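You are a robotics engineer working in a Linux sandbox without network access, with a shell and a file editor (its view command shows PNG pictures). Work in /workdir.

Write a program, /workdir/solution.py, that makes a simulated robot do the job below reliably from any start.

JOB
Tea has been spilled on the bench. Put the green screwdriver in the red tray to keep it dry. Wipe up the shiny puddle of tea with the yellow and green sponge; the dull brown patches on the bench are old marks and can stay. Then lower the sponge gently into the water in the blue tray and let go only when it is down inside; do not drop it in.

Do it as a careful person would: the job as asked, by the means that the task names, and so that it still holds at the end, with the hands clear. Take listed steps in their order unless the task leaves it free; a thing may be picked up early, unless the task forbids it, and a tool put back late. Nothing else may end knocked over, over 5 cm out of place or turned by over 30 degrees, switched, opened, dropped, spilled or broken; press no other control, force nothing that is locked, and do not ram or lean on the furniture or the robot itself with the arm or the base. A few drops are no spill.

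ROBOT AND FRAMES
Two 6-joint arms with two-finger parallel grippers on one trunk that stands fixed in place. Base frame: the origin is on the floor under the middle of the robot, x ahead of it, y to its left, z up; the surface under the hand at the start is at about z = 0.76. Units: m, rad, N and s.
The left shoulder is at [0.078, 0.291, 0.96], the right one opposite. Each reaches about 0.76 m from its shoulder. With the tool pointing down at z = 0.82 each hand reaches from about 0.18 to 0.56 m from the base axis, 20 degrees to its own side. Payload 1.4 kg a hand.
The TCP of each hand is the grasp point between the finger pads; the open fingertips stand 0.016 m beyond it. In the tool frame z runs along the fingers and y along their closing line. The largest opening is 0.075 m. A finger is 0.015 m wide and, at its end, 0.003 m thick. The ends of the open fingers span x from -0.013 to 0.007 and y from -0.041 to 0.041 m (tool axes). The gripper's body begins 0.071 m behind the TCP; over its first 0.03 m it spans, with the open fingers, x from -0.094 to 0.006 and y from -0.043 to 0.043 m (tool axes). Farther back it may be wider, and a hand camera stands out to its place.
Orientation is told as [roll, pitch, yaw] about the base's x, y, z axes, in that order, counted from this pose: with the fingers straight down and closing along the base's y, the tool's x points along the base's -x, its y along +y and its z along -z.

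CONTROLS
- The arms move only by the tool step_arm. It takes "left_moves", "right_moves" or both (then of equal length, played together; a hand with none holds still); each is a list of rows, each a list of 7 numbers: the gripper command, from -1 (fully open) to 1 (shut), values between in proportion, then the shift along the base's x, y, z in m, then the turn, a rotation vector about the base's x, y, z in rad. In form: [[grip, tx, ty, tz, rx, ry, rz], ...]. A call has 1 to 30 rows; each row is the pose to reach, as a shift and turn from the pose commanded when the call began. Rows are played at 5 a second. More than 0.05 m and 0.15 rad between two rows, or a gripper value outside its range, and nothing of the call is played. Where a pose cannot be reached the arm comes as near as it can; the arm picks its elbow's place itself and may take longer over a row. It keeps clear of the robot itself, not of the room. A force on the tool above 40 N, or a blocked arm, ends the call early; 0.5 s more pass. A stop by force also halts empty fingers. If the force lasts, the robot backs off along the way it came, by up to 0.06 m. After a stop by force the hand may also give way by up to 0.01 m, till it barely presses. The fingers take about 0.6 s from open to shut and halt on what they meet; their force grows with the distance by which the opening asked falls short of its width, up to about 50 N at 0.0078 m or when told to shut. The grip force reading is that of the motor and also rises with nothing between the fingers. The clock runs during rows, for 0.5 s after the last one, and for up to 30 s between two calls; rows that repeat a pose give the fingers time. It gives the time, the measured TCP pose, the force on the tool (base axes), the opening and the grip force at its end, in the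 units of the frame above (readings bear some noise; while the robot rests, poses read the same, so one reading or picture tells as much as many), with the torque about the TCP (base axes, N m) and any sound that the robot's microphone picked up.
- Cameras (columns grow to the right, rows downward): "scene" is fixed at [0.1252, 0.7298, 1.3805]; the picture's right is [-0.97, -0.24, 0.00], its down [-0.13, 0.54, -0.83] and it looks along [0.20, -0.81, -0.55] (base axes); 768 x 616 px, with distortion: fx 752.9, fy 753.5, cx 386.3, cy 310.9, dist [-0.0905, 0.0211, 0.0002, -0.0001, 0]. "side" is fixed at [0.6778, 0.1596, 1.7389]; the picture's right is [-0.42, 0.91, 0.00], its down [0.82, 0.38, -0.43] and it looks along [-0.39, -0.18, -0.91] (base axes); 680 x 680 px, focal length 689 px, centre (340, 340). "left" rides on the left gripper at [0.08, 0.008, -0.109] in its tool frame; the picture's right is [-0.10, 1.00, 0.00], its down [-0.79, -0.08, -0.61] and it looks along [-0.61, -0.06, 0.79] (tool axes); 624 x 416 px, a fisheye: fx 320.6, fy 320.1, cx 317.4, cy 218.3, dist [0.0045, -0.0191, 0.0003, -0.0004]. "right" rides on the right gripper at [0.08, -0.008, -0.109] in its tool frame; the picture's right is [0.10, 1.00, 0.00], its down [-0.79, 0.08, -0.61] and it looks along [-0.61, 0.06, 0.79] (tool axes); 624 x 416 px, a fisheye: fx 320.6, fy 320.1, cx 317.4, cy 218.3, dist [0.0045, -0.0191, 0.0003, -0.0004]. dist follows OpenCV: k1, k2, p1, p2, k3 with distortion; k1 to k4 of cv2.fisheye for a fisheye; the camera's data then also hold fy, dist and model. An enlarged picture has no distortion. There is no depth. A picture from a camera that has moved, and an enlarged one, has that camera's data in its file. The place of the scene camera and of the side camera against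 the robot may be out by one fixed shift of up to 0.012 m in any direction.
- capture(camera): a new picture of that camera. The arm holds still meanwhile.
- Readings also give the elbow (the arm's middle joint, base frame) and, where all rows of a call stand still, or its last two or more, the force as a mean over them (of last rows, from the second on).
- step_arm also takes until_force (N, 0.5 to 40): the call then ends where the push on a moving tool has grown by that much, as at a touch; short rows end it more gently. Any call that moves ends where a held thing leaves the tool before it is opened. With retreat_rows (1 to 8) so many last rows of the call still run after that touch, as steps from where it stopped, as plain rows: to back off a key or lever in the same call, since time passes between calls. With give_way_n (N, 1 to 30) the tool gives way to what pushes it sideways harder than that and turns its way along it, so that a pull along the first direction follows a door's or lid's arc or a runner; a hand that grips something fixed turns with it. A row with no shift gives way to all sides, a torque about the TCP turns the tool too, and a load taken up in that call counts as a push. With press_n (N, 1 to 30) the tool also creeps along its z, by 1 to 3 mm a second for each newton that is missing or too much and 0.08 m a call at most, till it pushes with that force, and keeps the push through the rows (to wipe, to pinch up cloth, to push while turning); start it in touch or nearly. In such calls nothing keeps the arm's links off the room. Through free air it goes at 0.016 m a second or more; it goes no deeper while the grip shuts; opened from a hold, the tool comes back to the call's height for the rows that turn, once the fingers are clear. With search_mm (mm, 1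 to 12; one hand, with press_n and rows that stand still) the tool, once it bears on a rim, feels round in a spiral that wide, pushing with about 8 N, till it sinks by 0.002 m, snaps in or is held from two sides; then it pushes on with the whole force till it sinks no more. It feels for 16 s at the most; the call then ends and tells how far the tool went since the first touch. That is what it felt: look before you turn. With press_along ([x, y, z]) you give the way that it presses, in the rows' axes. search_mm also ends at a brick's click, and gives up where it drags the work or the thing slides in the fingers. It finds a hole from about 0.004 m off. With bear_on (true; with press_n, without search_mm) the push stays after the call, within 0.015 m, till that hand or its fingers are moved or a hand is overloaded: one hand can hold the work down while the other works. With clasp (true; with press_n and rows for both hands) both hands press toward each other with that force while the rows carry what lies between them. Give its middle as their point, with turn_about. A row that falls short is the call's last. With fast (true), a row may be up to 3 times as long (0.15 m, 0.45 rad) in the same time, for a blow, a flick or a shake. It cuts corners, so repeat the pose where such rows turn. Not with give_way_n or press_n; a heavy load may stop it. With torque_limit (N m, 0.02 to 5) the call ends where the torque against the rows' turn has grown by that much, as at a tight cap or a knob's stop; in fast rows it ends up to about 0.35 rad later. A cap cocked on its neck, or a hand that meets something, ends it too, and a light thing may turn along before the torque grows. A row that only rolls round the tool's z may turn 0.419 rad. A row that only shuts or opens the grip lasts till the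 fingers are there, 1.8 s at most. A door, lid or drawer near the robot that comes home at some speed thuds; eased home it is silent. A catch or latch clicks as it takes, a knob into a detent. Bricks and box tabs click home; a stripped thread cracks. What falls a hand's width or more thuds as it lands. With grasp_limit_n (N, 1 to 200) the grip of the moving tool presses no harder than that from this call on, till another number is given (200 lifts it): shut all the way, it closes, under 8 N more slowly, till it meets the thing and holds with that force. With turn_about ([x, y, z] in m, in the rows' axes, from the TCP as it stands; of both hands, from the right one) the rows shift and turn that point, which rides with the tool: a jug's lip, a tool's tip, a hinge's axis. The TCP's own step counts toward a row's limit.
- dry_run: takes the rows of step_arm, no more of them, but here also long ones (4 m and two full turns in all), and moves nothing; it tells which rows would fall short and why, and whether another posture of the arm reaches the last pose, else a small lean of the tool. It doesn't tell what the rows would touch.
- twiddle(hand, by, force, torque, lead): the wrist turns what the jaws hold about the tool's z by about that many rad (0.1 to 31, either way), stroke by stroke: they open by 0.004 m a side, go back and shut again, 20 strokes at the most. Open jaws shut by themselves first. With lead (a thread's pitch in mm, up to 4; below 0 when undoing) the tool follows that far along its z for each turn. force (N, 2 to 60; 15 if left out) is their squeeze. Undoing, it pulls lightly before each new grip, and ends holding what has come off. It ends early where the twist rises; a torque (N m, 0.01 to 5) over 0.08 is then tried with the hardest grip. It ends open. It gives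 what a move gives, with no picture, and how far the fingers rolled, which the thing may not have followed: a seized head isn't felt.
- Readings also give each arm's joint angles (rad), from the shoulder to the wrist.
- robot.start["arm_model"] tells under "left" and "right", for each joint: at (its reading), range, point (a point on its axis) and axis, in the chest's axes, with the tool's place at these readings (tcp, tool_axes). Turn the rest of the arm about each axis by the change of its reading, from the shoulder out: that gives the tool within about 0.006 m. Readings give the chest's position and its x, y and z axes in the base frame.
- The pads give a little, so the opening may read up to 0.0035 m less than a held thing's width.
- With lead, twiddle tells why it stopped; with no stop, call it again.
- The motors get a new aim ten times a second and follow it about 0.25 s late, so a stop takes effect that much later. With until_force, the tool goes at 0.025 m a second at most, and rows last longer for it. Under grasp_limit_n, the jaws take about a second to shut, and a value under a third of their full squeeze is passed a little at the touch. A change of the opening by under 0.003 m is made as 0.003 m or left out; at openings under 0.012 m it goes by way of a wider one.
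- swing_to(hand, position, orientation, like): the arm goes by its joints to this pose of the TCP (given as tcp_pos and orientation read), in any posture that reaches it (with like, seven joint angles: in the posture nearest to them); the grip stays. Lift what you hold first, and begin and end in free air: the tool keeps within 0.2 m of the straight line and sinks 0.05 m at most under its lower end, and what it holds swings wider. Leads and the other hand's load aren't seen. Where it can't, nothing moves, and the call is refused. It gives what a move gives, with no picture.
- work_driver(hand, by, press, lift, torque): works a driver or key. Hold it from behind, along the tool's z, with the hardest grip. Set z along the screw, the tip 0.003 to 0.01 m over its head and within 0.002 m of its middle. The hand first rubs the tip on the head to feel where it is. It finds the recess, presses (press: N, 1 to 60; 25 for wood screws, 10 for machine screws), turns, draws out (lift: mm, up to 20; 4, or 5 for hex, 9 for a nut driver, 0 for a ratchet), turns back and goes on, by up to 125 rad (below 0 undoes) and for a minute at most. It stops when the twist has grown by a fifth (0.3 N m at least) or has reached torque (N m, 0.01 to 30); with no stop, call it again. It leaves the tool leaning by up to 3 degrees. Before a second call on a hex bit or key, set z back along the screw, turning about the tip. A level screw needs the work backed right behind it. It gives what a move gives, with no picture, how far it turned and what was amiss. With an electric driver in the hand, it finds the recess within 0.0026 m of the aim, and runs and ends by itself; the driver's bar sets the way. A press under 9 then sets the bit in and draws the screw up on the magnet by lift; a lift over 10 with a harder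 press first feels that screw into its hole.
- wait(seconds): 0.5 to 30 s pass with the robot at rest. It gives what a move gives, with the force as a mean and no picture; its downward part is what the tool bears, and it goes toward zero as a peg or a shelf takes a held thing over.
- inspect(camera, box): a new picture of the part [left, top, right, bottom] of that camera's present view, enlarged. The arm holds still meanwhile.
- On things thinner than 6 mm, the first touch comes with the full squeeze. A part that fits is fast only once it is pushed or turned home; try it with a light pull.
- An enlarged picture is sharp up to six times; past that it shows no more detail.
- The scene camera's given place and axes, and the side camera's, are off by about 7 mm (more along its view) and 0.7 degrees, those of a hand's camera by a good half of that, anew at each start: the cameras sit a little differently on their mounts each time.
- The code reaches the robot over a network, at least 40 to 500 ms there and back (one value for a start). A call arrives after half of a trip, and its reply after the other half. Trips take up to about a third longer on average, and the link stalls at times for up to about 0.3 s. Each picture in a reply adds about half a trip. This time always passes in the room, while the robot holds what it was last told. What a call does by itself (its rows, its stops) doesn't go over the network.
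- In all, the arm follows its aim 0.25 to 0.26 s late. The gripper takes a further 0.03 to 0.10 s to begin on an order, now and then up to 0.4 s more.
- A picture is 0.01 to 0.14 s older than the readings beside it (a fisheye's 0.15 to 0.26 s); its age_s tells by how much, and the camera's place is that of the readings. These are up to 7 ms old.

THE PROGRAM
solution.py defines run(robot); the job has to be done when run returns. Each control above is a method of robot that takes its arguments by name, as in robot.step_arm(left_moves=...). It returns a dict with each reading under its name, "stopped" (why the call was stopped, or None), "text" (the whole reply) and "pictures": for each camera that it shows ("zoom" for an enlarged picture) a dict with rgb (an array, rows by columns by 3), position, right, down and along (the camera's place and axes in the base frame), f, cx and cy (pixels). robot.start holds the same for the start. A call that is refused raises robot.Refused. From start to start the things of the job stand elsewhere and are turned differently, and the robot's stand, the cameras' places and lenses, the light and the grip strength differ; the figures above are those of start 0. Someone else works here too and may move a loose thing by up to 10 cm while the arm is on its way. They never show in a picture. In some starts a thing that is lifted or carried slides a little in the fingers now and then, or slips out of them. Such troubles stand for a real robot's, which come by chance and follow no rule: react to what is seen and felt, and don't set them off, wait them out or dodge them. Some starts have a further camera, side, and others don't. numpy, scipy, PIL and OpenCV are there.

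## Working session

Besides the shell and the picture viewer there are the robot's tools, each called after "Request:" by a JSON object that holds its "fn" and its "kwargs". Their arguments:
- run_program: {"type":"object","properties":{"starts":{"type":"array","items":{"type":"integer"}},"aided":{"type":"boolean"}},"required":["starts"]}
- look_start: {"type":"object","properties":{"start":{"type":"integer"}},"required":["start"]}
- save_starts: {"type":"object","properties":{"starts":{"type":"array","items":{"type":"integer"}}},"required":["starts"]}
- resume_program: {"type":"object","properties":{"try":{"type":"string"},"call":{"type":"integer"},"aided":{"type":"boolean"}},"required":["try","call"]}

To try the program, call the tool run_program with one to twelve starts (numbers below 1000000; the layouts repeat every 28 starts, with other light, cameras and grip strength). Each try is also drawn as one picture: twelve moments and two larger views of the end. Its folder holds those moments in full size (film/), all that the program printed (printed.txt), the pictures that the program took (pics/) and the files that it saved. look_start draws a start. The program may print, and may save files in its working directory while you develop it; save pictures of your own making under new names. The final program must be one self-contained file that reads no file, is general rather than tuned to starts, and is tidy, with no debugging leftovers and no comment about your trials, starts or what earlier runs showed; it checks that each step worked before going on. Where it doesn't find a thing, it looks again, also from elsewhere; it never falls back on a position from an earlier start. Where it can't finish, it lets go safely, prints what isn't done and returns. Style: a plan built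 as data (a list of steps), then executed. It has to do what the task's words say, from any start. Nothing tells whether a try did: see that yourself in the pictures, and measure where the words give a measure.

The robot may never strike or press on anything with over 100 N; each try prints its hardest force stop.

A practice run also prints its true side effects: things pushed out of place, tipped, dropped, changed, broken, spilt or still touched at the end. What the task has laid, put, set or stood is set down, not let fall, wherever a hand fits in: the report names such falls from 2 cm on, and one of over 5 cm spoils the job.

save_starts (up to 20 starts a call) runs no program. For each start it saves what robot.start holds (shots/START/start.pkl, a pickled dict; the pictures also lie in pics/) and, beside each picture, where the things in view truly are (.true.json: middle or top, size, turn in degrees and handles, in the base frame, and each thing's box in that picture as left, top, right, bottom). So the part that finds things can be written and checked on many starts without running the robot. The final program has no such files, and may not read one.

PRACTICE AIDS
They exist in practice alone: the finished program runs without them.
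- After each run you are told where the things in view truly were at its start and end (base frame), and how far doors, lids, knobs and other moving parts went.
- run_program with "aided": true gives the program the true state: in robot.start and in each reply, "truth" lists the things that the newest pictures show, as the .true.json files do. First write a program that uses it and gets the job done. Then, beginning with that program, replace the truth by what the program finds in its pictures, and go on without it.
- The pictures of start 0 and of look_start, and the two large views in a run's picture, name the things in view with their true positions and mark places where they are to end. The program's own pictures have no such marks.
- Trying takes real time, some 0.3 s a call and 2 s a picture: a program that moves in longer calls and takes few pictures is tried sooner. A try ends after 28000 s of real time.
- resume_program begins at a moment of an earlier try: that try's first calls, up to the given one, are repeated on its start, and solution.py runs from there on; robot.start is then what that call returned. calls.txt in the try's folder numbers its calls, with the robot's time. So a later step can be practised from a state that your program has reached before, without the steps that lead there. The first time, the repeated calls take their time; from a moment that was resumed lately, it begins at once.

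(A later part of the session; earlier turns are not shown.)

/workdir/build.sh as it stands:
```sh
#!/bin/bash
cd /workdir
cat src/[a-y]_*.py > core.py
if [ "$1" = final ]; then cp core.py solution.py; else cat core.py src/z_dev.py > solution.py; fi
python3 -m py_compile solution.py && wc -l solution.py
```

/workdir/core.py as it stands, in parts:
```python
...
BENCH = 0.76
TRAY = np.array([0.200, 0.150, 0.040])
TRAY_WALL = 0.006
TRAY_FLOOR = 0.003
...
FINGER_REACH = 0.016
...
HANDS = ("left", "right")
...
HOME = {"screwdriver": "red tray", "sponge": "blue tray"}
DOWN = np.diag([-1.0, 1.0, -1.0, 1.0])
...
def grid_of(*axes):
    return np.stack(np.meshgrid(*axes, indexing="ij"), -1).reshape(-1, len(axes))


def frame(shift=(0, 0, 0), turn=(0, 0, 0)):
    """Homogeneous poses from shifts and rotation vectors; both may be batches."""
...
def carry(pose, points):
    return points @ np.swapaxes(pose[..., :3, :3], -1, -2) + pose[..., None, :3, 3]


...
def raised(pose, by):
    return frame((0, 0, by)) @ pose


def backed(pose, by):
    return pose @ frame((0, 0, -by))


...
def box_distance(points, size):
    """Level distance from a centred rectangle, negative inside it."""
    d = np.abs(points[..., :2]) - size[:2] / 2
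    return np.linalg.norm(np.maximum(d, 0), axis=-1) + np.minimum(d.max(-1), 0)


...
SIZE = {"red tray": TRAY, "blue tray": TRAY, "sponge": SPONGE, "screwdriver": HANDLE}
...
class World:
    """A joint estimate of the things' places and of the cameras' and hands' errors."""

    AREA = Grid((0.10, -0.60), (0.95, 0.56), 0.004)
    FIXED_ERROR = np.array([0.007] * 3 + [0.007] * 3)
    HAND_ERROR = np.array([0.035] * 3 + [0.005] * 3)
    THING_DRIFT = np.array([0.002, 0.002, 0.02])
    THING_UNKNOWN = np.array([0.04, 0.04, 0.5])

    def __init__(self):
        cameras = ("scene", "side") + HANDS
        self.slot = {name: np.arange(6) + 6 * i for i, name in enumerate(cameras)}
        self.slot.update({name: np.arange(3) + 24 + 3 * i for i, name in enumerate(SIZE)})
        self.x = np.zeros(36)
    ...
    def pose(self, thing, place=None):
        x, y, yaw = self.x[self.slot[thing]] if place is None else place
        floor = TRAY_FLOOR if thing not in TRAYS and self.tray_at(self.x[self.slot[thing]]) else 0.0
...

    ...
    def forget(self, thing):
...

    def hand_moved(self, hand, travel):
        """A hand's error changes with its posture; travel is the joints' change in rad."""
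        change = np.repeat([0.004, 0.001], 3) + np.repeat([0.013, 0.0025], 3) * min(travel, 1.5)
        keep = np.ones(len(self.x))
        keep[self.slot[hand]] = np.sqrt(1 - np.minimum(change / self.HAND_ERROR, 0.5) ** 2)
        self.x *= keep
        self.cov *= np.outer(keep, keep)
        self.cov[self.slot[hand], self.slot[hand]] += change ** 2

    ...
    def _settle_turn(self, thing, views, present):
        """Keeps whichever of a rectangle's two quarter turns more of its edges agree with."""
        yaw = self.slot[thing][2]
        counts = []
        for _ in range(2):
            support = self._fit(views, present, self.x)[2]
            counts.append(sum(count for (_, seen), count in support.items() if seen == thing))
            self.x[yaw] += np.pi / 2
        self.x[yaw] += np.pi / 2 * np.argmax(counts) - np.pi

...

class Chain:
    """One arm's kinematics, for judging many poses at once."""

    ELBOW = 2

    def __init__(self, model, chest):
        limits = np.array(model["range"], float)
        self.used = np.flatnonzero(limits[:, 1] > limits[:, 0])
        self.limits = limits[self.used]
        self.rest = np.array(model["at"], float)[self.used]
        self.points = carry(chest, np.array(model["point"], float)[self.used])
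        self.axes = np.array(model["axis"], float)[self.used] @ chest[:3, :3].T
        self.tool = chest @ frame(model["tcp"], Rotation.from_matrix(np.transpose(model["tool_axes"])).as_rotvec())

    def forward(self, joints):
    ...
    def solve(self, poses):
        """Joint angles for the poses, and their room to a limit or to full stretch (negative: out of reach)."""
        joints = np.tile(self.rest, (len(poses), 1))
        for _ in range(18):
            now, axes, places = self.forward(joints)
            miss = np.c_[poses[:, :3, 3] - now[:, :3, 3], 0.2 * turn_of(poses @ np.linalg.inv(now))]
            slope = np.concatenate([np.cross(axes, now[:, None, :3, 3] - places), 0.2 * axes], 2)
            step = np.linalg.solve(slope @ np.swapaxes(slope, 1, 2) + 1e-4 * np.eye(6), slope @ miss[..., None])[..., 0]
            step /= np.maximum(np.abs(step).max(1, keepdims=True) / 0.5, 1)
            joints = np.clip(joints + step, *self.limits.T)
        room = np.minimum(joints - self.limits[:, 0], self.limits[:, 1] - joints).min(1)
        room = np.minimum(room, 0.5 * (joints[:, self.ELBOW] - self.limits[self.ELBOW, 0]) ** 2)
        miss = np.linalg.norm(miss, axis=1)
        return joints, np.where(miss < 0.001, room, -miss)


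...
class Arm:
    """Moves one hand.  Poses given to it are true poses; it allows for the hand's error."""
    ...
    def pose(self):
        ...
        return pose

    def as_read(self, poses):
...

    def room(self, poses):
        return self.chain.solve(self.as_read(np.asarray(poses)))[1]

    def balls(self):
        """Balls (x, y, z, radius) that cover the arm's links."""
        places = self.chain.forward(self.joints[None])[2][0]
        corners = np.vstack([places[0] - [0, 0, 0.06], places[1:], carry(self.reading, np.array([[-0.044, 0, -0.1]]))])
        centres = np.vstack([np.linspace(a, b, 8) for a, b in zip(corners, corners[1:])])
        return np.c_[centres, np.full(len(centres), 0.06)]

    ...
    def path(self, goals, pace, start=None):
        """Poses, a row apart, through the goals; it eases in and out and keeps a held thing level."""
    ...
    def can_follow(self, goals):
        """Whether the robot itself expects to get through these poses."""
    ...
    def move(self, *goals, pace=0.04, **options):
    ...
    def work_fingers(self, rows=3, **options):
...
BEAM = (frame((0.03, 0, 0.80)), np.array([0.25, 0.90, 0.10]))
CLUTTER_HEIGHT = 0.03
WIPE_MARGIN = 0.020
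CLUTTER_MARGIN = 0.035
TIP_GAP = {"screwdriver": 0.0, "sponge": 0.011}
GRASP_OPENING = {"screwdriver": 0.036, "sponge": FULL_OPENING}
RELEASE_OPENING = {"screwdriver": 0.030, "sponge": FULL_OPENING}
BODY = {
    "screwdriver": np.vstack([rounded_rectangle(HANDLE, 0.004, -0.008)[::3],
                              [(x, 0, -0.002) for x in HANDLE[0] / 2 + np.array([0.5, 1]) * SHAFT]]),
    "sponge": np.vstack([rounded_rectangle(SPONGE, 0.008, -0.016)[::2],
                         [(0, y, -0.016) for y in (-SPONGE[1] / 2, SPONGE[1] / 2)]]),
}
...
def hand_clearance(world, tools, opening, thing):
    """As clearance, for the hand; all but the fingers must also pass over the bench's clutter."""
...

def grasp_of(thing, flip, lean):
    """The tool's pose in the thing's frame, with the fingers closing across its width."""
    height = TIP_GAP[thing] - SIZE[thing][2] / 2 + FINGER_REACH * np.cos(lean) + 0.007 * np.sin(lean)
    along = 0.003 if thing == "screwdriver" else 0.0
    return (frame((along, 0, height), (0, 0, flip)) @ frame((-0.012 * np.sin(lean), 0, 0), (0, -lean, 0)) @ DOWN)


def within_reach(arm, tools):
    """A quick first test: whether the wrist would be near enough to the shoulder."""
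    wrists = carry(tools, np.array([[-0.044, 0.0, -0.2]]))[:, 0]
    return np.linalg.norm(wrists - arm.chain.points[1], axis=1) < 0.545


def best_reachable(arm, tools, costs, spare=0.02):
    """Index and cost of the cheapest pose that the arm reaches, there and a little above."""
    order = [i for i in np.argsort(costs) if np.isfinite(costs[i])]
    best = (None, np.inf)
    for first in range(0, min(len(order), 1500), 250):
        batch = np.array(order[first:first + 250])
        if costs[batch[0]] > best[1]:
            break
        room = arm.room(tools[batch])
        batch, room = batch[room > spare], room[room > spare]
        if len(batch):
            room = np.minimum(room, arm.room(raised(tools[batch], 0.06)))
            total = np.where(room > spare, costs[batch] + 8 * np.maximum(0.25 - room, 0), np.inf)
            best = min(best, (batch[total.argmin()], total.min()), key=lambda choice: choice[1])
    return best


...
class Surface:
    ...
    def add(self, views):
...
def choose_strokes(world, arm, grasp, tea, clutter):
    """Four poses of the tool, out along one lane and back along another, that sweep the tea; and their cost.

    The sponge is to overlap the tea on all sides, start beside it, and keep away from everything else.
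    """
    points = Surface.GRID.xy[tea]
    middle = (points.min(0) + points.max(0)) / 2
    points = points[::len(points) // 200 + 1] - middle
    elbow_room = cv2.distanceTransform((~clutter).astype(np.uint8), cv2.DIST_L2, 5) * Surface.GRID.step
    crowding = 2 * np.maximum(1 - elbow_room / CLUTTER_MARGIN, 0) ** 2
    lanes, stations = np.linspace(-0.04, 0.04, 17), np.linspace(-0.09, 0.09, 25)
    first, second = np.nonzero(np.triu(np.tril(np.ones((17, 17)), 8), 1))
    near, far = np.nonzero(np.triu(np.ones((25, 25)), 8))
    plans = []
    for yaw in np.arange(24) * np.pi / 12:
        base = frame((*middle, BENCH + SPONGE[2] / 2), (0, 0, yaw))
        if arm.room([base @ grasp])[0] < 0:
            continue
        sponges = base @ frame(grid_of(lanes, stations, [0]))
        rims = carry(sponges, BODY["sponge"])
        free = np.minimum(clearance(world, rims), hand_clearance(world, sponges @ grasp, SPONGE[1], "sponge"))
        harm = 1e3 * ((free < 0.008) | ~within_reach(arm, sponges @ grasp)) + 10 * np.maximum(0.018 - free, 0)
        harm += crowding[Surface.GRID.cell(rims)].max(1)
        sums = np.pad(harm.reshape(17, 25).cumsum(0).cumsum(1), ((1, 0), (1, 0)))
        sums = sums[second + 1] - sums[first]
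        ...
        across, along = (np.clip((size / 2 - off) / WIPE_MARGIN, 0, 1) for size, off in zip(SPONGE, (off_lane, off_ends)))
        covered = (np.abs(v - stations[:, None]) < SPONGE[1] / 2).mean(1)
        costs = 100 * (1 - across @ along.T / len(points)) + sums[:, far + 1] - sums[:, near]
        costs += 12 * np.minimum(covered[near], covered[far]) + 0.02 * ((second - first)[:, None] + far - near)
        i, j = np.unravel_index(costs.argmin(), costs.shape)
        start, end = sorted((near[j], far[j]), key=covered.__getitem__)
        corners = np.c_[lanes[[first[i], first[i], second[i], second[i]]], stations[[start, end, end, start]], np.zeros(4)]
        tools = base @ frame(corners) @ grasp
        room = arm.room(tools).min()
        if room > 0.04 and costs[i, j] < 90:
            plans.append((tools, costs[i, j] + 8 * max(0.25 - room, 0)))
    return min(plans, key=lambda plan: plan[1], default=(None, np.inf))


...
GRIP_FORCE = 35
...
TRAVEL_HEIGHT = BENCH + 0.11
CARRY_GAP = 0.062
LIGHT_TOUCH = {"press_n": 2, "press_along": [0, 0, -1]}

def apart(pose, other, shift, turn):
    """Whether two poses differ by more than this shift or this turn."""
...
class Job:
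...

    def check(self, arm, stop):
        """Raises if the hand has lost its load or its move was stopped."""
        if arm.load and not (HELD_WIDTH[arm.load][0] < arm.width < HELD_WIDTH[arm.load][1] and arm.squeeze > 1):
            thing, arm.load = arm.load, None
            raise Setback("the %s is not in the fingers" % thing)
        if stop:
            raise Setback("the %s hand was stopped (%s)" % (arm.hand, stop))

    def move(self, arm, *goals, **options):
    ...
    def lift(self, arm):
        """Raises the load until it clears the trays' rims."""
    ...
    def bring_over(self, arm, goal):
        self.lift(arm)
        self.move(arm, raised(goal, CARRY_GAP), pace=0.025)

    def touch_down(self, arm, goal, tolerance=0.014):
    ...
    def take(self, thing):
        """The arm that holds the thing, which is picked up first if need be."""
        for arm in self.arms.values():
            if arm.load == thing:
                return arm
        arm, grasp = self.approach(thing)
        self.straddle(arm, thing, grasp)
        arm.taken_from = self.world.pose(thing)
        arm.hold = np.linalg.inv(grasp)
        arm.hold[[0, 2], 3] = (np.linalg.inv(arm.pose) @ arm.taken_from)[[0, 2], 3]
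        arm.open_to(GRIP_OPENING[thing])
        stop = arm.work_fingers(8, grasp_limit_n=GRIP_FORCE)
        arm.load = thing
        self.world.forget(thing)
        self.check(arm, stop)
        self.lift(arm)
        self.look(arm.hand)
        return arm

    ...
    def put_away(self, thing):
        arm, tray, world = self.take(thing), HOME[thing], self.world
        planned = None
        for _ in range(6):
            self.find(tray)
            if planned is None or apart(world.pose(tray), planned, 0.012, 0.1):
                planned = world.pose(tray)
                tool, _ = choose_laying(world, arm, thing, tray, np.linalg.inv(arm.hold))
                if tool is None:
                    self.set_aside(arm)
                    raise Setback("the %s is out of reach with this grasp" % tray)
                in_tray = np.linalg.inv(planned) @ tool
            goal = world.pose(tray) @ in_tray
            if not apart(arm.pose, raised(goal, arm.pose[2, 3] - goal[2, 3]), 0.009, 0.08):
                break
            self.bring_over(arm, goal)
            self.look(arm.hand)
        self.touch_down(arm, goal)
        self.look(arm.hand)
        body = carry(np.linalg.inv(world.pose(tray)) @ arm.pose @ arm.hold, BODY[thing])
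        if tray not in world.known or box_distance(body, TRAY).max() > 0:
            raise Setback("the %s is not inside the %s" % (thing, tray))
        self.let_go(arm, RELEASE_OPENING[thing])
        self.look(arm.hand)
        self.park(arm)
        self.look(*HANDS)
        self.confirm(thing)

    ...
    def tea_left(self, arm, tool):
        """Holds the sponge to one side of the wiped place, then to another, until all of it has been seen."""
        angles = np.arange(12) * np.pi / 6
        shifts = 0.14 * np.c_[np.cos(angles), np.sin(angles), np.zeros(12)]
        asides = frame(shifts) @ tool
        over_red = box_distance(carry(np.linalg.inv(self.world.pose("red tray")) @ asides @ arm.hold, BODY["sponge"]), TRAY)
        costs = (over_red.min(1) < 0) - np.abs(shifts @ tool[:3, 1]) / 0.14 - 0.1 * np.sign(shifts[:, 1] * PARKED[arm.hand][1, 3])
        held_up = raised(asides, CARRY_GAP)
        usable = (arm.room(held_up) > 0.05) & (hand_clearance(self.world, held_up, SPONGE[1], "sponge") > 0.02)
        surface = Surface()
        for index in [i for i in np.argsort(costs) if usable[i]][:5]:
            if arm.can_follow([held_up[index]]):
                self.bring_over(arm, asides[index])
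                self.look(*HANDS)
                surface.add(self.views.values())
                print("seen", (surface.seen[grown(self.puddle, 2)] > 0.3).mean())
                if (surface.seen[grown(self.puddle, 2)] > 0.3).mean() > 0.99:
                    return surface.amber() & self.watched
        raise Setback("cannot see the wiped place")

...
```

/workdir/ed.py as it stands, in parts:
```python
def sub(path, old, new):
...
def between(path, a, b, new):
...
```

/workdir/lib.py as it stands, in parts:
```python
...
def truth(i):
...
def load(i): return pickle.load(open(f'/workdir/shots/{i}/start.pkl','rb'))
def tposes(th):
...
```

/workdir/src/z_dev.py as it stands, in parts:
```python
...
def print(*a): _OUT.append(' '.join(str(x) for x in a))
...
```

Request:
{"fn": "resume_program", "kwargs": {"try": "009_start9", "call": 24, "aided": true}}

```text
start 9: the program ran to its end; ended at 66 s after 22 calls; force stops 1, the hardest at 40 N; side effects: screwdriver green is still touched; sponge was laid on the spill, not wiped over it; picture: runs/011_start9/film.png
truly, at the start (base frame, m): terminal screwdriver middle [0.312, -0.235, 0.768], turned 90.0 degrees; tray reject top [0.64, -0.01, 0.763], turned 0.0 degrees; sponge middle [0.393, 0.234, 0.776]; TO TEST tray middle [0.706, 0.192, 0.78], turned 162.0 degrees; lead plug middle [0.428, -0.131, 0.764], turned to 0.0 degrees (shut 0.0, open 75.0); lead cable middle [0.441, -0.182, 0.763], turned to -0.0 degrees (shut 0.0, open 75.0); output lead middle [0.458, -0.217, 0.763], turned -141.0 degrees; rubber band middle [0.471, -0.229, 0.761], turned -90.0 degrees; wire offcut middle [0.44, -0.277, 0.761], turned -90.0 degrees; wire offcut middle [0.429, -0.291, 0.761], turned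 -90.0 degrees; wire offcut middle [0.452, -0.276, 0.761], turned -90.0 degrees; wire offcut middle [0.417, -0.312, 0.761], turned -90.0 degrees; lead plug middle [0.465, -0.301, 0.764], turned to -0.1 degrees (shut 0.0, open 75.0); crimping pliers middle [0.567, -0.17, 0.766], turned 12.0 degrees; lead plug middle [0.451, -0.337, 0.764], turned to -0.1 degrees (shut 0.0, open 75.0); crimping pliers handle middle [0.571, -0.198, 0.766], turned to 0.0 degrees (shut 0.0, open 32.0)
truly, at the end (base frame, m): terminal screwdriver middle [0.628, -0.047, 0.894], turned 1.0 degrees; tray reject top [0.64, -0.01, 0.763], turned 0.0 degrees; sponge middle [0.393, 0.234, 0.776]; TO TEST tray middle [0.706, 0.192, 0.78], turned 162.0 degrees; REJECT tray middle [0.64, -0.01, 0.78], turned 0.0 degrees; crimping pliers middle [0.567, -0.17, 0.766], turned 12.0 degrees; crimping pliers handle middle [0.571, -0.198, 0.766], turned to 0.0 degrees (shut 0.0, open 32.0); lead plug middle [0.428, -0.131, 0.764], turned to 0.0 degrees (shut 0.0, open 75.0); lead cable middle [0.441, -0.182, 0.763], turned to -0.0 degrees (shut 0.0, open 75.0); output lead middle [0.458, -0.217, 0.763], turned -141.0 degrees; rubber band middle [0.471, -0.229, 0.761], turned -90.0 degrees; flat nose pliers middle [0.603, -0.271, 0.766], turned 39.0 degrees; flat nose pliers handle middle [0.612, -0.31, 0.766], turned to -0.0 degrees (shut 0.0, open 32.0); wire offcut middle [0.452, -0.276, 0.761], turned -90.0 degrees; wire offcut middle [0.44, -0.277, 0.761], turned -90.0 degrees; lead plug middle [0.465, -0.301, 0.764], turned to -0.1 degrees (shut 0.0, open 75.0)
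truly, parts that move: lead plug turns from 0 (shut) to 75 (open) degrees: 0 at the start, 0 to 0 on the way, 0 at the end; lead cable turns from 0 (shut) to 75 (open) degrees: -0 at the start, -0 to -0 on the way, -0 at the end; lead plug turns from 0 (shut) to 75 (open) degrees: -0.1 at the start, -0.1 to -0.1 on the way, -0.1 at the end; lead plug turns from 0 (shut) to 75 (open) degrees: -0.1 at the start, -0.1 to -0.1 on the way, -0.1 at the end; crimping pliers handle turns from 0 (shut) to 32 (open) degrees: 0 at the start, 0 to 0 on the way, 0 at the end; lead cable turns from 0 (shut) to 75 (open) degrees: -0 at the start, -0 to -0 on the way, -0 at the end; lead cable turns from 0 (shut) to 75 (open) degrees: -0.1 at the start, -0.1 to -0.1 on the way, -0.1 at the end; flat nose pliers handle turns from 0 (shut) to 32 (open) degrees: -0 at the start, -0 to -0 on the way, -0 at the end
```

```bash
cd /workdir && cat runs/011_start9/dev.txt; ./build.sh
```

```text
[ 0.412 -0.193  0.915] miss [ 1. -0.  3.] [-0.5 -0.4  0.1] q [ 0.18  0.17  1.93  0.66  1.15 -0.75] model 1.94 err [ -4.  -8. -10.] tilt 5 vs 1 yaw 1 F [-2.7, -1.6, -0.7] 
[ 0.565 -0.048  0.915] miss [ 3. -2.  3.] [ 0.3 -0.3  0.2] q [0.48 0.8  1.03 0.72 1.74 0.46] model 1.04 err [ -3. -12. -18.] tilt 4 vs 3 yaw 1 F [-12.2, -7.4, -2.9] 
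[ 0.569 -0.042  0.899] miss [ -2.  -2. -13.] [-1.2  1.8 -0.1] q [0.49 0.64 1.51 0.14 1.76 0.47] model 1.52 err [  1. -11. -26.] tilt 14 vs 16 yaw 2 F [6.1, 3.0, 0.1] 
[ 0.588 -0.031  0.926] miss [-1.  0. 14.] [ 0.7 -1.6  0.1] q [0.49 0.66 1.42 0.15 1.76 0.47] model 1.39 err [  2. -10. -26.] tilt 17 vs 20 yaw 2 F [-5.5, -3.8, -0.2] 
[ 0.606 -0.021  0.911] miss [-0.  1. -1.] [ 0.1 -0.2 -0.1] q [0.49 0.78 1.25 0.22 1.75 0.47] model 1.25 err [  1. -10. -25.] tilt 16 vs 18 yaw 2 F [-5.0, -4.3, -0.1] 
[ 0.615 -0.017  0.912] miss [-0.  0.  0.] [-0.  -0.  -0.2] q [0.49 0.82 1.17 0.27 1.75 0.47] model 1.17 err [  1. -10. -26.] tilt 16 vs 18 yaw 2 F [-5.9, -4.1, 0.0] 
[ 0.624 -0.013  0.913] miss [0. 0. 1.] [ 0.  -0.  -0.2] q [0.49 0.87 1.08 0.31 1.75 0.47] model 1.08 err [  1. -10. -26.] tilt 16 vs 18 yaw 2 F [-7.0, -3.9, -1.1] 
[ 0.629 -0.01   0.911] miss [-0.  0. -1.] [0.1 0.2 0.1] q [0.49 0.9  1.03 0.33 1.75 0.47] model 1.03 err [ -0. -10. -26.] tilt 16 vs 18 yaw 2 F [-5.8, -4.0, -1.6] 
[ 0.635 -0.007  0.913] miss [1. 0. 1.] [0.1 0.1 0.2] q [0.49 0.94 0.96 0.36 1.75 0.47] model 0.97 err [ -0. -10. -27.] tilt 16 vs 18 yaw 2 F [-7.8, -3.4, -1.0] 
[ 0.64  -0.003  0.912] miss [0. 1. 0.] [0.1 0.1 0.1] q [0.49 0.97 0.9  0.39 1.75 0.47] model 0.90 err [ -0. -11. -27.] tilt 16 vs 18 yaw 2 F [0.0, -0.4, 1.6] 
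[ 0.646 -0.001  0.912] miss [ 0.  0. -0.] [ 0.  -0.1  0.1] q [0.49 1.01 0.83 0.42 1.75 0.47] model 0.83 err [ -0. -10. -27.] tilt 16 vs 18 yaw 2 F [-8.5, -4.2, -1.8] 
[ 0.603 -0.022  0.898] miss [ -3.  -1. -14.] [-0.9  1.7 -0.1] q [0.49 0.8  1.24 0.25 1.75 0.47] model 1.25 err [ -0. -11. -27.] tilt 14 vs 16 yaw 2 F [5.3, 1.8, -0.1] 
[ 0.573 -0.041  0.894] miss [ 2. -0. 13.] [ 0.7 -1.6 -0.1] q [0.49 0.83 1.07 0.62 1.75 0.47] model 1.04 err [ -3. -10. -20.] tilt 4 vs 5 yaw 2 F [-5.8, -3.3, -0.8] 
[ 0.586 -0.034  0.883] miss [ 2. -1.  1.] [ 0.1 -0.3 -0.1] q [0.48 0.96 0.89 0.71 1.75 0.47] model 0.89 err [ -5. -11. -19.] tilt 4 vs 3 yaw 2 F [-13.0, -6.3, -2.4] 
[ 0.589 -0.031  0.883] miss [ 0. -0.  1.] [-0.1  0.1  0.1] q [0.49 0.99 0.81 0.76 1.75 0.47] model 0.83 err [ -5. -12. -19.] tilt 4 vs 3 yaw 2 F [-9.0, -4.6, -1.4] 
[ 0.594 -0.029  0.882] miss [0. 0. 0.] [-0.1  0.1  0.2] q [0.49 1.03 0.74 0.79 1.75 0.47] model 0.76 err [ -6. -13. -20.] tilt 4 vs 3 yaw 1 F [-8.6, -4.8, -1.7] 
[ 0.597 -0.027  0.881] miss [-0. -0. -1.] [ 0.  -0.2  0. ] q [0.49 1.06 0.7  0.8  1.75 0.47] model 0.68 err [ -6. -14. -20.] tilt 4 vs 3 yaw 2 F [-8.2, -4.6, -2.4] 
[ 0.604 -0.025  0.886] miss [ 2. -0.  4.] [ 0.2 -0.4 -0.1] q [0.48 1.12 0.57 0.86 1.75 0.47] model 0.59 err [-11. -15. -25.] tilt 4 vs 3 yaw 2 F [-14.8, -8.3, -1.3] 
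[ 0.605 -0.022  0.882] miss [-1.  0.  0.] [ 0.1  0.1 -0.1] q [0.49 1.18 0.45 0.93 1.75 0.47] model 0.45 err [-26. -24. -45.] tilt 7 vs 3 yaw 1 F [-16.7, -8.7, -3.0] 
[ 0.591 -0.028  0.849] miss [-19.  -8. -33.] [-2.3  4.7 -0.1] q [0.49 1.2  0.52 0.93 1.75 0.48] model 0.24 err [-15. -18. -19.] tilt 8 vs -2 yaw 1 F [12.2, 6.2, -0.8] stopped in row 1 (right hand): the force
[ 0.576 -0.038  0.87 ] miss [ -3.  -2. -12.] [-1.1  2.  -0.3] q [0.49 0.96 0.91 0.73 1.75 0.48] model 0.94 err [23.  2. 41.] tilt 6 vs 1 yaw 1 F [14.2, 7.8, 0.4] 
[ 0.569 -0.041  0.903] miss [ 7.  4. 21.] [ 1.2 -2.4 -0.1] q [0.49 0.8  1.1  0.61 1.75 0.47] model 1.13 err [ 9. -5.  2.] tilt 6 vs 5 yaw 2 F [9.5, 5.0, 1.4] 1368 solution.py
```

```bash
cd /workdir; for r in 19 2 14; do echo == $r; grep -n -B9 -A14 "Setback: the left" runs/009_start$r/dev.txt | sed "s/{'press_n': 2, 'press_along': \[0, 0, -1\]}/PRESS/; s/red:.*| \([lr]E\)/\1/" | cut -c1-190; done
```

```text
== 19
43-   #67 t99.5 l x14  p[0.2807, 0.2065, 0.877] F[-0.1, 0.0, 2.1] w0.0749 g0.1  
44-  look #70 lE [-2.7 -5.4  1.8] [-4. -7.  4.]
45-   #71 t103.7 l x6  p[0.279, 0.216, 0.819] F[1.3, -1.0, 2.2] w0.0749 g0.1  
46-  look #74 lE [-2.9 -5.3  1.6] [-4. -6.  3.]
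47-off [2.4 1.2 0.2]
48-   #75 t108.5 l x7 {'until_force': 18} p[0.2786, 0.2185, 0.7827] F[-0.2, -0.6, 1.9] w0.0749 g0.0  
49-  look #78 lE [-3.7 -4.7  1.9] [-4. -5.  6.]
50-off [1.4 1.1 1.7]
51-   #79 t112.5 l x8 {'grasp_limit_n': 35} p[0.2779, 0.2192, 0.7822] F[0.7, 0.2, 2.3] w0.0458 g7.4 STOP stopped in row 2 (left hand): the held thing left the tool; the commanded pose is now
52:Setback: the left hand was stopped (stopped in row 2 (left hand): the held thing left the tool; the commanded pose is now the measured one)
53-   #80 t114.7 l x7  p[0.2763, 0.2198, 0.842] F[1.1, 0.6, -1.4] w0.0458 g6.8  
54-  look #84 rE [-0.5  1.3  3.3] [2. 3. 1.] | held est [0.272 0.214 0.836] tilt [-0.  1.] true [0.273, 0.209, 0.834] 0.851 
55-strokes [[0.325, 0.065], [0.325, -0.048], [0.32, -0.048], [0.32, 0.065]] 180.0 2.7519514009697823
56-   #85 t122.1 l x18  p[0.3303, 0.072, 0.8482] F[-2.7, 2.7, 0.1] w0.0458 g7.6  
57-  look #88 lE [-3.5 -4.6  1.5] [-4. -9.  5.] | held est [0.327 0.063 0.84 ] tilt [ 0. -0.] true [0.326, 0.059, 0.838] 0.855 
58-   #89 t125.5 l x3  p[0.3282, 0.0722, 0.8449] F[1.8, -1.0, 0.3] w0.0458 g6.9  
59-   #90 t130.6 l x22 PRESS p[0.3286, 0.0702, 0.7944] F[-2.2, 2.0, 1.1] w0.0458 g6.6  
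60-   #91 t132.9 l x8 PRESS p[0.3295, 0.0695, 0.7844] F[-1.5, 0.4, 3.8] w0.046 g6.8  
61-   #92 t134.7 l x5 PRESS p[0.3296, 0.0698, 0.7838] F[-1.4, 0.5, 4.8] w0.046 g7.1  
62-touch [ 2. -3. -0.]
63-   #93 t138.4 l x15 PRESS p[0.3275, -0.0263, 0.7849] F[-3.7, 5.3, 4.4] w0.0458 g7.1  
64-lag [  0. -13.]
65-   #94 t142.7 l x18 PRESS p[0.3371, 0.0242, 0.7782] F[1.2, -8.9, 5.7] w0.0452 g3.6  
66-   #95 t145.0 l x8  p[0.3171, 0.0742, 0.83] F[-0.1, -0.8, -2.3] w0.0458 g6.0  
== 2
37-  look #59 lE [ 1.  -0.  -1.9] [2. 2. 1.]
38-off [3.6 3.9 3.1]
39-   #60 t70.3 l x3  p[0.5008, 0.2284, 0.8142] F[-2.8, 0.6, -0.4] w0.0751 g0.1  
40-  look #63 lE [ 1.1 -0.1 -2. ] [2. 2. 1.]
41-off [1.7 0.4 2.7]
42-   #64 t74.2 l x7 {'until_force': 18} p[0.5118, 0.2174, 0.7883] F[-4.6, 0.6, 1.3] w0.0751 g0.0  
43-  look #67 lE [ 1.1 -0.1 -1.9] [2. 2. 1.]
44-off [1.  0.  2.2]
45-   #68 t78.0 l x8 {'grasp_limit_n': 35} p[0.5142, 0.218, 0.7892] F[-0.6, -0.3, -0.2] w0.0459 g5.5 STOP stopped in row 2 (left hand): the held thing left the tool; the commanded pose is no
46:Setback: the left hand was stopped (stopped in row 2 (left hand): the held thing left the tool; the commanded pose is now the measured one)
47-   #69 t80.0 l x7  p[0.5111, 0.2183, 0.8411] F[-0.6, -0.3, -2.5] w0.0459 g5.5  
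48-   #70 t81.2 l x3  p[0.5103, 0.2187, 0.8514] F[-1.0, 0.4, -2.6] w0.0459 g5.0  
49-  look #74 rE [ 2.5  0.1 -1.8] [-3. -4.  3.] | held est [0.519 0.214 0.837] tilt [ 2. -0.] true [0.517, 0.214, 0.837] 0.854 
50-strokes [[0.423, 0.06], [0.423, -0.053], [0.418, -0.053], [0.418, 0.06]] 180.0 3.708541159036222
51-   #75 t86.2 l x10  p[0.4145, 0.0577, 0.863] F[-2.4, 3.6, 0.3] w0.0459 g5.3  
52-  look #78 lE [ 2.1  0.5 -1.9] [ 2.  1. -3.] | held est [0.425 0.059 0.847] tilt [-0. -0.] true [0.424, 0.061, 0.847] 0.865 
53-   #79 t88.7 l x3  p[0.4151, 0.0566, 0.8576] F[-0.7, 0.8, 1.7] w0.0459 g4.8  
54-   #80 t93.7 l x22 PRESS p[0.4162, 0.0558, 0.7908] F[-0.3, 0.8, 4.6] w0.0459 g5.5  
55-   #81 t95.3 l x5 PRESS p[0.417, 0.055, 0.7883] F[-1.3, 1.0, 5.2] w0.0459 g5.8  
56-   #82 t96.9 l x5 PRESS p[0.4172, 0.0547, 0.7875] F[-1.7, 1.0, 5.6] w0.0459 g6.0  
57-touch [ 5. -4. -4.]
58-   #83 t100.6 l x15 PRESS p[0.4196, -0.0427, 0.7879] F[-3.3, 8.3, 5.1] w0.0459 g5.8  
59-lag [ -7. -11.]
60-   #84 t104.8 l x18 PRESS p[0.428, 0.0073, 0.7832] F[-1.3, -6.8, 7.7] w0.0459 g4.4  
== 14
43-  look #66 lE [2.7 1.1 2.9] [-0. 11.  2.]
44-off [0.3 5.3 1.7]
45-   #67 t83.0 l x3  p[0.326, 0.1399, 0.818] F[0.6, -1.0, 0.3] w0.075 g0.1  
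46-  look #70 lE [2.8 1.1 2.9] [-0. 11.  1.]
47-off [1.  1.4 3. ]
48-   #71 t87.3 l x7 {'until_force': 18} p[0.3339, 0.1424, 0.7903] F[-0.7, -0.1, 1.6] w0.075 g0.1  
49-  look #74 lE [2.8 1.1 2.9] [-1. 10.  2.]
50-off [0.7 2.2 3.8]
51-   #75 t91.0 l x8 {'grasp_limit_n': 35} p[0.3326, 0.1421, 0.7888] F[-2.0, 1.4, 1.9] w0.0458 g5.9 STOP stopped in row 1 (left hand): the held thing left the tool; the commanded pose is now
52:Setback: the left hand was stopped (stopped in row 1 (left hand): the held thing left the tool; the commanded pose is now the measured one)
53-   #76 t93.1 l x7  p[0.3295, 0.1434, 0.8469] F[-0.4, 0.2, -1.9] w0.0458 g5.7  
54-  look #80 rE [3.6 2.4 1. ] [-5.  1. -2.] | held est [0.33  0.156 0.833] tilt [-0.  0.] true [0.334, 0.15, 0.832] 0.849 
55-strokes [[0.387, 0.007], [0.36, -0.094], [0.379, -0.1], [0.406, 0.002]] -15.0 0.36
56-   #81 t98.6 l x11  p[0.39, -0.0031, 0.8609] F[-3.0, 3.7, -0.9] w0.0458 g5.9  
57-  look #84 lE [3.2 1.  2.8] [-4. 11.  5.] | held est [0.388 0.007 0.85 ] tilt [ 1. -0.] true [0.395, 0.004, 0.846] 0.864 
58-   #85 t101.5 l x3  p[0.39, -0.0034, 0.851] F[0.5, 0.4, 0.2] w0.0458 g5.9  
59-   #86 t106.5 l x22 PRESS p[0.391, -0.0048, 0.7896] F[-1.6, 2.2, 3.8] w0.0458 g6.0  
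60-   #87 t108.2 l x5 PRESS p[0.3913, -0.0049, 0.788] F[0.2, 1.2, 5.1] w0.0458 g6.8  
61-touch [ 3. -2.  1.]
62-   #88 t111.6 l x14 PRESS p[0.3669, -0.0959, 0.787] F[-2.8, 7.2, 4.9] w0.0458 g6.4  
63-lag [-5. -9.]
64-   #89 t116.1 l x19 PRESS p[0.408, -0.0418, 0.7834] F[1.2, -6.4, 5.2] w0.0458 g5.8  
65-   #90 t118.1 l x7  p[0.3989, -0.009, 0.8226] F[4.0, -4.1, -2.8] w0.0458 g6.0  
66-   #91 t119.6 l x4  p[0.3991, -0.008, 0.8499] F[0.6, -0.8, -1.9] w0.0458 g6.0  
```

```bash
cd /workdir && python3 - <<'EOF'
from ed import *
D='src/d_arm.py'
sub(D, '''
    ELBOW = 2
''', '')
sub(D, '''        room = np.minimum(room, 0.5 * (joints[:, self.ELBOW] - self.limits[self.ELBOW, 0]) ** 2)
        miss = np.linalg.norm(miss, axis=1)
        return joints, np.where(miss < 0.001, room, -miss)
''', '''        return joints, np.where(np.linalg.norm(miss, axis=1) < 0.001, room, -1.0)
''')
sub(D, 'their room to a limit or to full stretch (negative: out of reach)', 'their room to the nearest limit (negative: out of reach)')
between(D, '    def room(self', '    def balls', '''    def strain(self, poses):
        """A cost for each pose: near a joint's limit, and most of all with a straight elbow, the arm is unsteady."""
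        joints, room = self.chain.solve(self.as_read(np.asarray(poses)))
        stretch = np.interp(joints[:, ELBOW], [0.25, 0.55, 0.75, 0.95, 1.2], [30, 10, 2.5, 0.7, 0], left=np.inf)
        return np.where(room > 0.03, stretch + 8 * np.maximum(0.25 - room, 0), np.inf)

''')
sub(D, '''class Chain:''', '''ELBOW = 2


class Chain:''')
s=open(D).read().replace('''arms

ELBOW''','''arms

ELBOW'''); open(D,'w').write(s)

E='src/e_plan.py'
sub(E, 'CLUTTER_HEIGHT = 0.03\n', 'CLUTTER_HEIGHT = 0.02\nCARRY_GAP = 0.085\nHOVER_GAP = 0.05\n')
between(E, 'def grasp_of', 'def within_reach', '''def grasp_of(thing, flip, lean):
    """The tool's pose in the thing's frame, with the fingers closing across its width.

    The more the hand leans, the more it keeps to the thing's near end.
    """
    height = TIP_GAP[thing] - SIZE[thing][2] / 2 + FINGER_REACH * np.cos(lean) + 0.007 * np.sin(lean)
    along, back = (0.003, 0.012) if thing == "screwdriver" else (0.0, 0.03)
    return frame((along, 0, height), (0, 0, flip)) @ frame((-back * np.sin(lean), 0, 0), (0, -lean, 0)) @ DOWN


''')
between(E, 'def best_reachable', None, '''def best_reachable(arm, tools, costs):
    """Index and cost of the cheapest pose that the arm reaches, there and at carrying height."""
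    order = [i for i in np.argsort(costs) if np.isfinite(costs[i])]
    best = (None, np.inf)
    for first in range(0, min(len(order), 2500), 250):
        batch = np.array(order[first:first + 250])
        if costs[batch[0]] > best[1]:
            break
        total = costs[batch] + np.maximum(arm.strain(tools[batch]), arm.strain(raised(tools[batch], CARRY_GAP)))
        if total.min() < best[1]:
            best = (batch[total.argmin()], total.min())
    return best


def choose_laying(world, arm, thing, tray, grasp):
    """The tool's pose for laying the thing well inside the tray, and how awkward it is."""
    places = grid_of(np.arange(-0.06, 0.061, 0.01), np.arange(-0.045, 0.046, 0.015), np.arange(24) * np.pi / 12)
    flat = frame(places * [1, 1, 0] + [0, 0, TRAY_FLOOR - TRAY[2] / 2], places * [0, 0, 1])
    inside = -box_distance(carry(flat, BODY[thing]), TRAY).max(-1) - TRAY_WALL
    flat, inside = world.pose(tray) @ flat[inside > 0.010], inside[inside > 0.010]
    rolls = np.arange(-48, 49, 12) if thing == "screwdriver" else [0]
    tools, costs = [], []
    for roll, pitch in np.radians(grid_of(rolls, [0, 6, 12])):
        tilt = frame(turn=(roll, 0, 0)) @ frame(turn=(0, -np.sign(grasp[1, 1]) * pitch, 0))
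        height = -carry(tilt, BODY[thing])[:, 2].min()
        poses = flat @ raised(tilt, height) @ grasp
        keep = within_reach(arm, poses)
        free = np.minimum(inside[keep], hand_clearance(world, poses[keep], RELEASE_OPENING[thing], thing))
        cost = 1.5 * abs(roll) + 2 * roll ** 2 + 4 * pitch + 120 * (height - SIZE[thing][2] / 2) * (pitch > 0)
        tools.append(poses[keep])
        costs.append(np.where(free > 0.008, cost + 120 * np.maximum(0.028 - free, 0) - 5 * inside[keep], np.inf))
    tools, costs = np.concatenate(tools), np.concatenate(costs)
    index, cost = best_reachable(arm, tools, costs)
    return (None if index is None else tools[index]), cost


def choose_grasp(world, arms, thing, tray, extra_cost):
    """The hand and the grasp with which the thing can best be both taken and laid in its tray."""
    leans = np.radians([0, 18, 32] if thing == "screwdriver" else [0, 12, 22, 30, 36])
    options = []
    for arm in arms:
        for flip, lean in grid_of([0, np.pi], leans):
            grasp = grasp_of(thing, flip, lean)
            tool = world.pose(thing) @ grasp
            ways = np.array([backed(tool, by) for by in (0, 0.04, 0.09)])
            free = hand_clearance(world, ways, GRASP_OPENING[thing], thing).min()
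            if free > 0.004:
                span = np.linalg.norm(tool[:2, 3] - arm.chain.points[0, :2])
                cost = arm.strain(ways).max() + 100 * max(0.02 - free, 0) + 2 * lean + 4 * span
                options.append((cost, arm, grasp, ways))
    best = (np.inf, None, None)
    for cost, arm, grasp, ways in sorted(options, key=lambda option: option[0]):
        if cost < best[0]:
            cost += choose_laying(world, arm, thing, tray, grasp)[1]
        if cost < best[0]:
            cost += extra_cost(arm, grasp)
        if cost < best[0] and arm.can_follow([raised(ways[2], 0.03), *ways[::-1]]):
            best = (cost, arm, grasp)
    return best[1:]
''')
sub(E, "< 0.545", "< 0.53")
F='src/f_tea.py'
sub(F, '''        if arm.room([base @ grasp])[0] < 0:''', '''        if np.isinf(arm.strain([base @ grasp])[0]):''')
sub(F, '''        room = arm.room(tools).min()
        if room > 0.04 and costs[i, j] < 90:
            plans.append((tools, costs[i, j] + 8 * max(0.25 - room, 0)))
''', '''        cost = costs[i, j] + arm.strain(tools).max()
        if cost < 90:
            plans.append((tools, cost))
''')
sub(F, "elbow_room = cv2", "spacing = cv2"); sub(F, "1 - elbow_room /", "1 - spacing /")
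G='src/g_job.py'
sub(G, 'CARRY_GAP = 0.062\n', '')
sub(G, '(arm.room(held_up) > 0.05)', '(arm.strain(held_up) < 2.5)')
sub(G, '''        self.lift(arm)
        self.move(arm, raised(goal, CARRY_GAP), pace=0.025)
''', '''        """Takes the load to just over the goal, or higher after a long way, on which the arm sags unseen."""
        far = np.linalg.norm(arm.pose[:2, 3] - goal[:2, 3]) > 0.03
        if far:
            self.lift(arm)
        self.move(arm, raised(goal, CARRY_GAP if far else HOVER_GAP), pace=0.025 if far else 0.012)
''')
sub(G, '''        for _ in range(2):
            missing = BENCH + CARRY_GAP - carry(arm.pose @ arm.hold, BODY[arm.load])[:, 2].min()
            if missing > 0.008:
''', '''        for _ in range(2):
            missing = BENCH + CARRY_GAP - carry(arm.pose @ arm.hold, BODY[arm.load])[:, 2].min()
            if missing > 0.015:
''')
sub(G, '''            if not apart(arm.pose, raised(goal, arm.pose[2, 3] - goal[2, 3]), 0.009, 0.08):''',
       '''            gap = np.clip(arm.pose[2, 3] - goal[2, 3], HOVER_GAP - 0.01, HOVER_GAP + 0.01)
            if not apart(arm.pose, raised(goal, gap), 0.008, 0.08):''')
sub(G, '''            if planned is None or apart(world.pose(tray), planned, 0.012, 0.1):
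                planned = world.pose(tray)
                tool, _ = choose_laying''', '''            if planned is None or apart(world.pose(tray), planned, 0.012, 0.1) or arm.strain([goal])[0] > cost + 1:
                planned = world.pose(tray)
                tool, cost = choose_laying''')
sub(G, '''        planned = None
        for _ in range(6):''', '''        planned = goal = cost = None
        for _ in range(6):''')
sub(G, '''        stop = arm.work_fingers(8, grasp_limit_n=GRIP_FORCE)
        arm.load = thing
        self.world.forget(thing)
        self.check(arm, stop)
''', '''        arm.work_fingers(8, grasp_limit_n=GRIP_FORCE)
        arm.load = thing
        self.world.forget(thing)
        self.check(arm)
''')
sub(G, "def check(self, arm, stop):", "def check(self, arm, stop=None):")
W='src/c_world.py'
sub(W, "HAND_ERROR = np.array([0.035] * 3 + [0.005] * 3)", "HAND_ERROR = np.array([0.04] * 3 + [0.007, 0.007, 0.009])")
sub(W, "change = np.repeat([0.004, 0.001], 3) + np.repeat([0.013, 0.0025], 3) * min(travel, 1.5)", "change = self.HAND_ERROR * (0.12 + 0.4 * min(travel, 1.5))")
sub(W, "keep[self.slot[hand]] = np.sqrt(1 - np.minimum(change / self.HAND_ERROR, 0.5) ** 2)", "keep[self.slot[hand]] = np.sqrt(1 - np.minimum(change / self.HAND_ERROR, 0.4) ** 2)")
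EOF
./build.sh
cat > tmp/t_plan3.py <<'EOF'
import sys,time; sys.path.insert(0,'/workdir')
import lib
from core import *
class R:
    Refused=KeyError
    def dry_run(s,**k): return {}
from multiprocessing import Pool
def one(i):
    s=lib.load(i); r=R(); r.start=s
    w=World(); arms=[Arm(r,h,w) for h in HANDS]; T=lib.tposes(lib.truth(i)); d=T['driver']
    P={'red tray':T['red'],'blue tray':T['blue'],'sponge':T['sponge'],'screwdriver':np.array([d[0]-.0315*np.cos(d[2]),d[1]-.0315*np.sin(d[2]),d[2]])}
    for t in P: w.x[w.slot[t]]=P[t]; w.known.add(t)
    out=f'{i:2d}'
    for t in HOME:
        t0=time.time(); arm,g=choose_grasp(w,arms,t,HOME[t],lambda a,g:0); t0=time.time()-t0
        if arm is None: out+=' NONE'; continue
        eg=arm.chain.solve((w.pose(t)@g)[None])[0][0,2]
        w.known.discard(t); tool,c=choose_laying(w,arm,t,HOME[t],g); m=tool@np.linalg.inv(g)
        e=arm.chain.solve(np.array([tool,raised(tool,CARRY_GAP)]))[0][:,2]
        ins=-box_distance(carry(np.linalg.inv(w.pose(HOME[t]))@m,BODY[t]),TRAY).max()-TRAY_WALL
        out+=f" | {arm.hand[0]} lean {np.degrees(np.arccos(-g[2,2])):2.0f} eg {eg:.2f} tilt {np.degrees(np.arcsin(m[2,0])):3.0f},{np.degrees(np.arcsin(m[2,1])):3.0f} e {e[0]:.2f} {e[1]:.2f} in {ins*1000:2.0f} free {hand_clearance(w,tool[None],RELEASE_OPENING[t],t)[0]*1000:2.0f} c {c:4.1f} {t0:2.0f}s"
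    return out
if __name__=='__main__':
    cv2.setNumThreads(0)
    print('\n'.join(Pool(2).map(one,range(28))))
EOF
time python3 tmp/t_plan3.py
```

```text
1372 solution.py
 0 | r lean 32 eg 2.73 tilt   6, 12 e 1.07 0.92 in 30 free 24 c  2.6  1s | l lean  0 eg 2.22 tilt   0,  0 e 1.60 1.45 in 21 free 29 c  0.7  0s
 1 | r lean 32 eg 2.53 tilt  -0,  0 e 1.11 0.95 in 33 free 27 c  0.7  1s | l lean 30 eg 1.68 tilt   0,  0 e 1.37 1.21 in 27 free 23 c  0.5  1s
 2 | r lean 18 eg 2.09 tilt   0,-24 e 1.03 0.86 in 33 free 28 c  2.3  1s | l lean 36 eg 1.87 tilt -12, -0 e 1.12 1.00 in 21 free 19 c  3.8  0s
 3 | r lean 32 eg 2.53 tilt  -0,-24 e 1.19 1.07 in 21 free 27 c  2.0  1s | l lean 36 eg 2.45 tilt   0, -0 e 1.27 1.11 in 26 free 22 c  0.9  0s
 4 | r lean 18 eg 2.33 tilt   0, 36 e 1.03 0.91 in 30 free 13 c  4.4  1s | l lean 36 eg 1.70 tilt   0, -0 e 1.35 1.21 in 26 free 22 c  0.6  0s
 5 | l lean 18 eg 1.67 tilt  -0,-12 e 1.32 1.16 in 33 free 31 c  0.3  1s | l lean  0 eg 2.09 tilt   0,  0 e 1.13 0.93 in 26 free 24 c  1.4  1s
 6 | r lean 32 eg 2.38 tilt  -0,-24 e 1.19 1.07 in 21 free 27 c  2.0  1s | l lean 30 eg 2.39 tilt  -0,  0 e 1.36 1.20 in 36 free 23 c  0.5  0s
 7 | l lean 18 eg 1.85 tilt  -0,-12 e 1.32 1.16 in 33 free 31 c  0.3  1s | l lean 12 eg 2.60 tilt  -0,  0 e 1.27 1.08 in 27 free 24 c  0.7  0s
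 8 | r lean 32 eg 2.83 tilt   0,  0 e 1.34 1.20 in 30 free 33 c -0.1  1s | l lean  0 eg 2.52 tilt   0,  0 e 1.43 1.27 in 36 free 24 c  0.3  0s
 9 | r lean 32 eg 2.40 tilt   6, 12 e 1.10 0.96 in 23 free 20 c  2.9  1s | l lean 36 eg 2.37 tilt  -6, -0 e 1.07 0.92 in 28 free 22 c  2.6  0s
10 | r lean 18 eg 2.53 tilt   0, 24 e 1.07 0.90 in 33 free 28 c  2.0  1s | l lean 36 eg 2.45 tilt   0, -0 e 1.30 1.15 in 22 free 27 c  0.8  0s
11 | r lean  0 eg 2.40 tilt  -0, 24 e 1.32 1.19 in 18 free 16 c  2.3  1s | l lean 30 eg 2.45 tilt  -0,  0 e 1.37 1.22 in 21 free 27 c  0.7  1s
12 | r lean  0 eg 2.59 tilt   0,-24 e 1.32 1.20 in 17 free 17 c  2.3  1s | l lean 12 eg 2.23 tilt  -0,  0 e 1.40 1.22 in 26 free 24 c  0.4  1s
13 | r lean 32 eg 2.35 tilt   6, 12 e 1.10 0.96 in 23 free 20 c  2.9  1s | l lean 30 eg 2.48 tilt  -0,  0 e 1.29 1.12 in 26 free 23 c  0.7  0s
14 | r lean 18 eg 2.53 tilt  -0, 24 e 1.04 0.87 in 33 free 28 c  2.3  1s | l lean 22 eg 2.19 tilt   0, -0 e 1.43 1.27 in 36 free 24 c  0.3  1s
15 | r lean  0 eg 2.29 tilt  -0, 24 e 1.17 1.03 in 18 free 16 c  2.7  1s | l lean 22 eg 2.23 tilt   0, -0 e 1.51 1.36 in 22 free 43 c  0.7  1s
16 | r lean  0 eg 2.08 tilt  -0, 24 e 1.20 1.07 in 22 free 12 c  3.3  1s | l lean  0 eg 2.39 tilt   0,  0 e 1.60 1.45 in 36 free 24 c  0.3  0s
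17 | l lean 32 eg 1.59 tilt   0,  0 e 1.33 1.20 in 33 free 27 c -0.0  1s | l lean  0 eg 2.21 tilt   0,  0 e 1.39 1.23 in 36 free 24 c  0.3  0s
18 | r lean  0 eg 2.34 tilt   0,-24 e 1.11 0.96 in 17 free 15 c  3.1  0s | l lean 36 eg 2.32 tilt   0, -0 e 1.16 0.99 in 21 free 27 c  1.3  0s
19 | r lean  0 eg 2.47 tilt   0, 12 e 1.16 0.99 in 25 free 23 c  1.5  1s | l lean  0 eg 2.46 tilt   0,  0 e 1.47 1.31 in 36 free 24 c  0.3  0s
20 | r lean 32 eg 2.57 tilt   0,  0 e 1.11 0.95 in 33 free 27 c  0.7  1s | l lean 36 eg 2.56 tilt   0, -0 e 1.25 1.10 in 21 free 27 c  1.0  0s
21 | r lean  0 eg 2.58 tilt   0,-24 e 1.23 1.10 in 17 free 15 c  2.7  0s | l lean 22 eg 2.59 tilt   0, -0 e 1.35 1.18 in 22 free 28 c  0.7  1s
22 | r lean 32 eg 2.66 tilt  -0,-24 e 1.16 1.03 in 21 free 27 c  2.1  1s | l lean 30 eg 2.33 tilt  -0,  0 e 1.43 1.28 in 36 free 23 c  0.5  1s
23 | l lean 32 eg 1.35 tilt  -0, 36 e 1.05 0.95 in 16 free  8 c  4.7  0s | l lean 36 eg 2.45 tilt   0, -0 e 1.29 1.14 in 27 free 22 c  0.8  0s
24 | r lean 18 eg 2.51 tilt   0, 24 e 1.26 1.12 in 33 free 28 c  1.1  1s | l lean 22 eg 2.11 tilt   0, -0 e 1.31 1.14 in 26 free 24 c  0.6  1s
25 | r lean 18 eg 2.45 tilt  -0,-24 e 1.09 0.93 in 17 free 12 c  3.7  1s | l lean  0 eg 2.06 tilt   0,  0 e 1.41 1.25 in 26 free 24 c  0.6  0s
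26 | r lean 18 eg 2.59 tilt   0, 24 e 1.24 1.10 in 33 free 28 c  1.1  1s | l lean 36 eg 2.50 tilt   0, -0 e 1.34 1.20 in 36 free 22 c  0.6  0s
27 | r lean 18 eg 2.31 tilt   0, 24 e 1.07 0.90 in 33 free 28 c  2.0  1s | l lean 12 eg 2.15 tilt  -0,  0 e 1.28 1.10 in 27 free 24 c  0.7  0s
real	0m26.357s
user	0m42.746s
sys	0m0.628s
```

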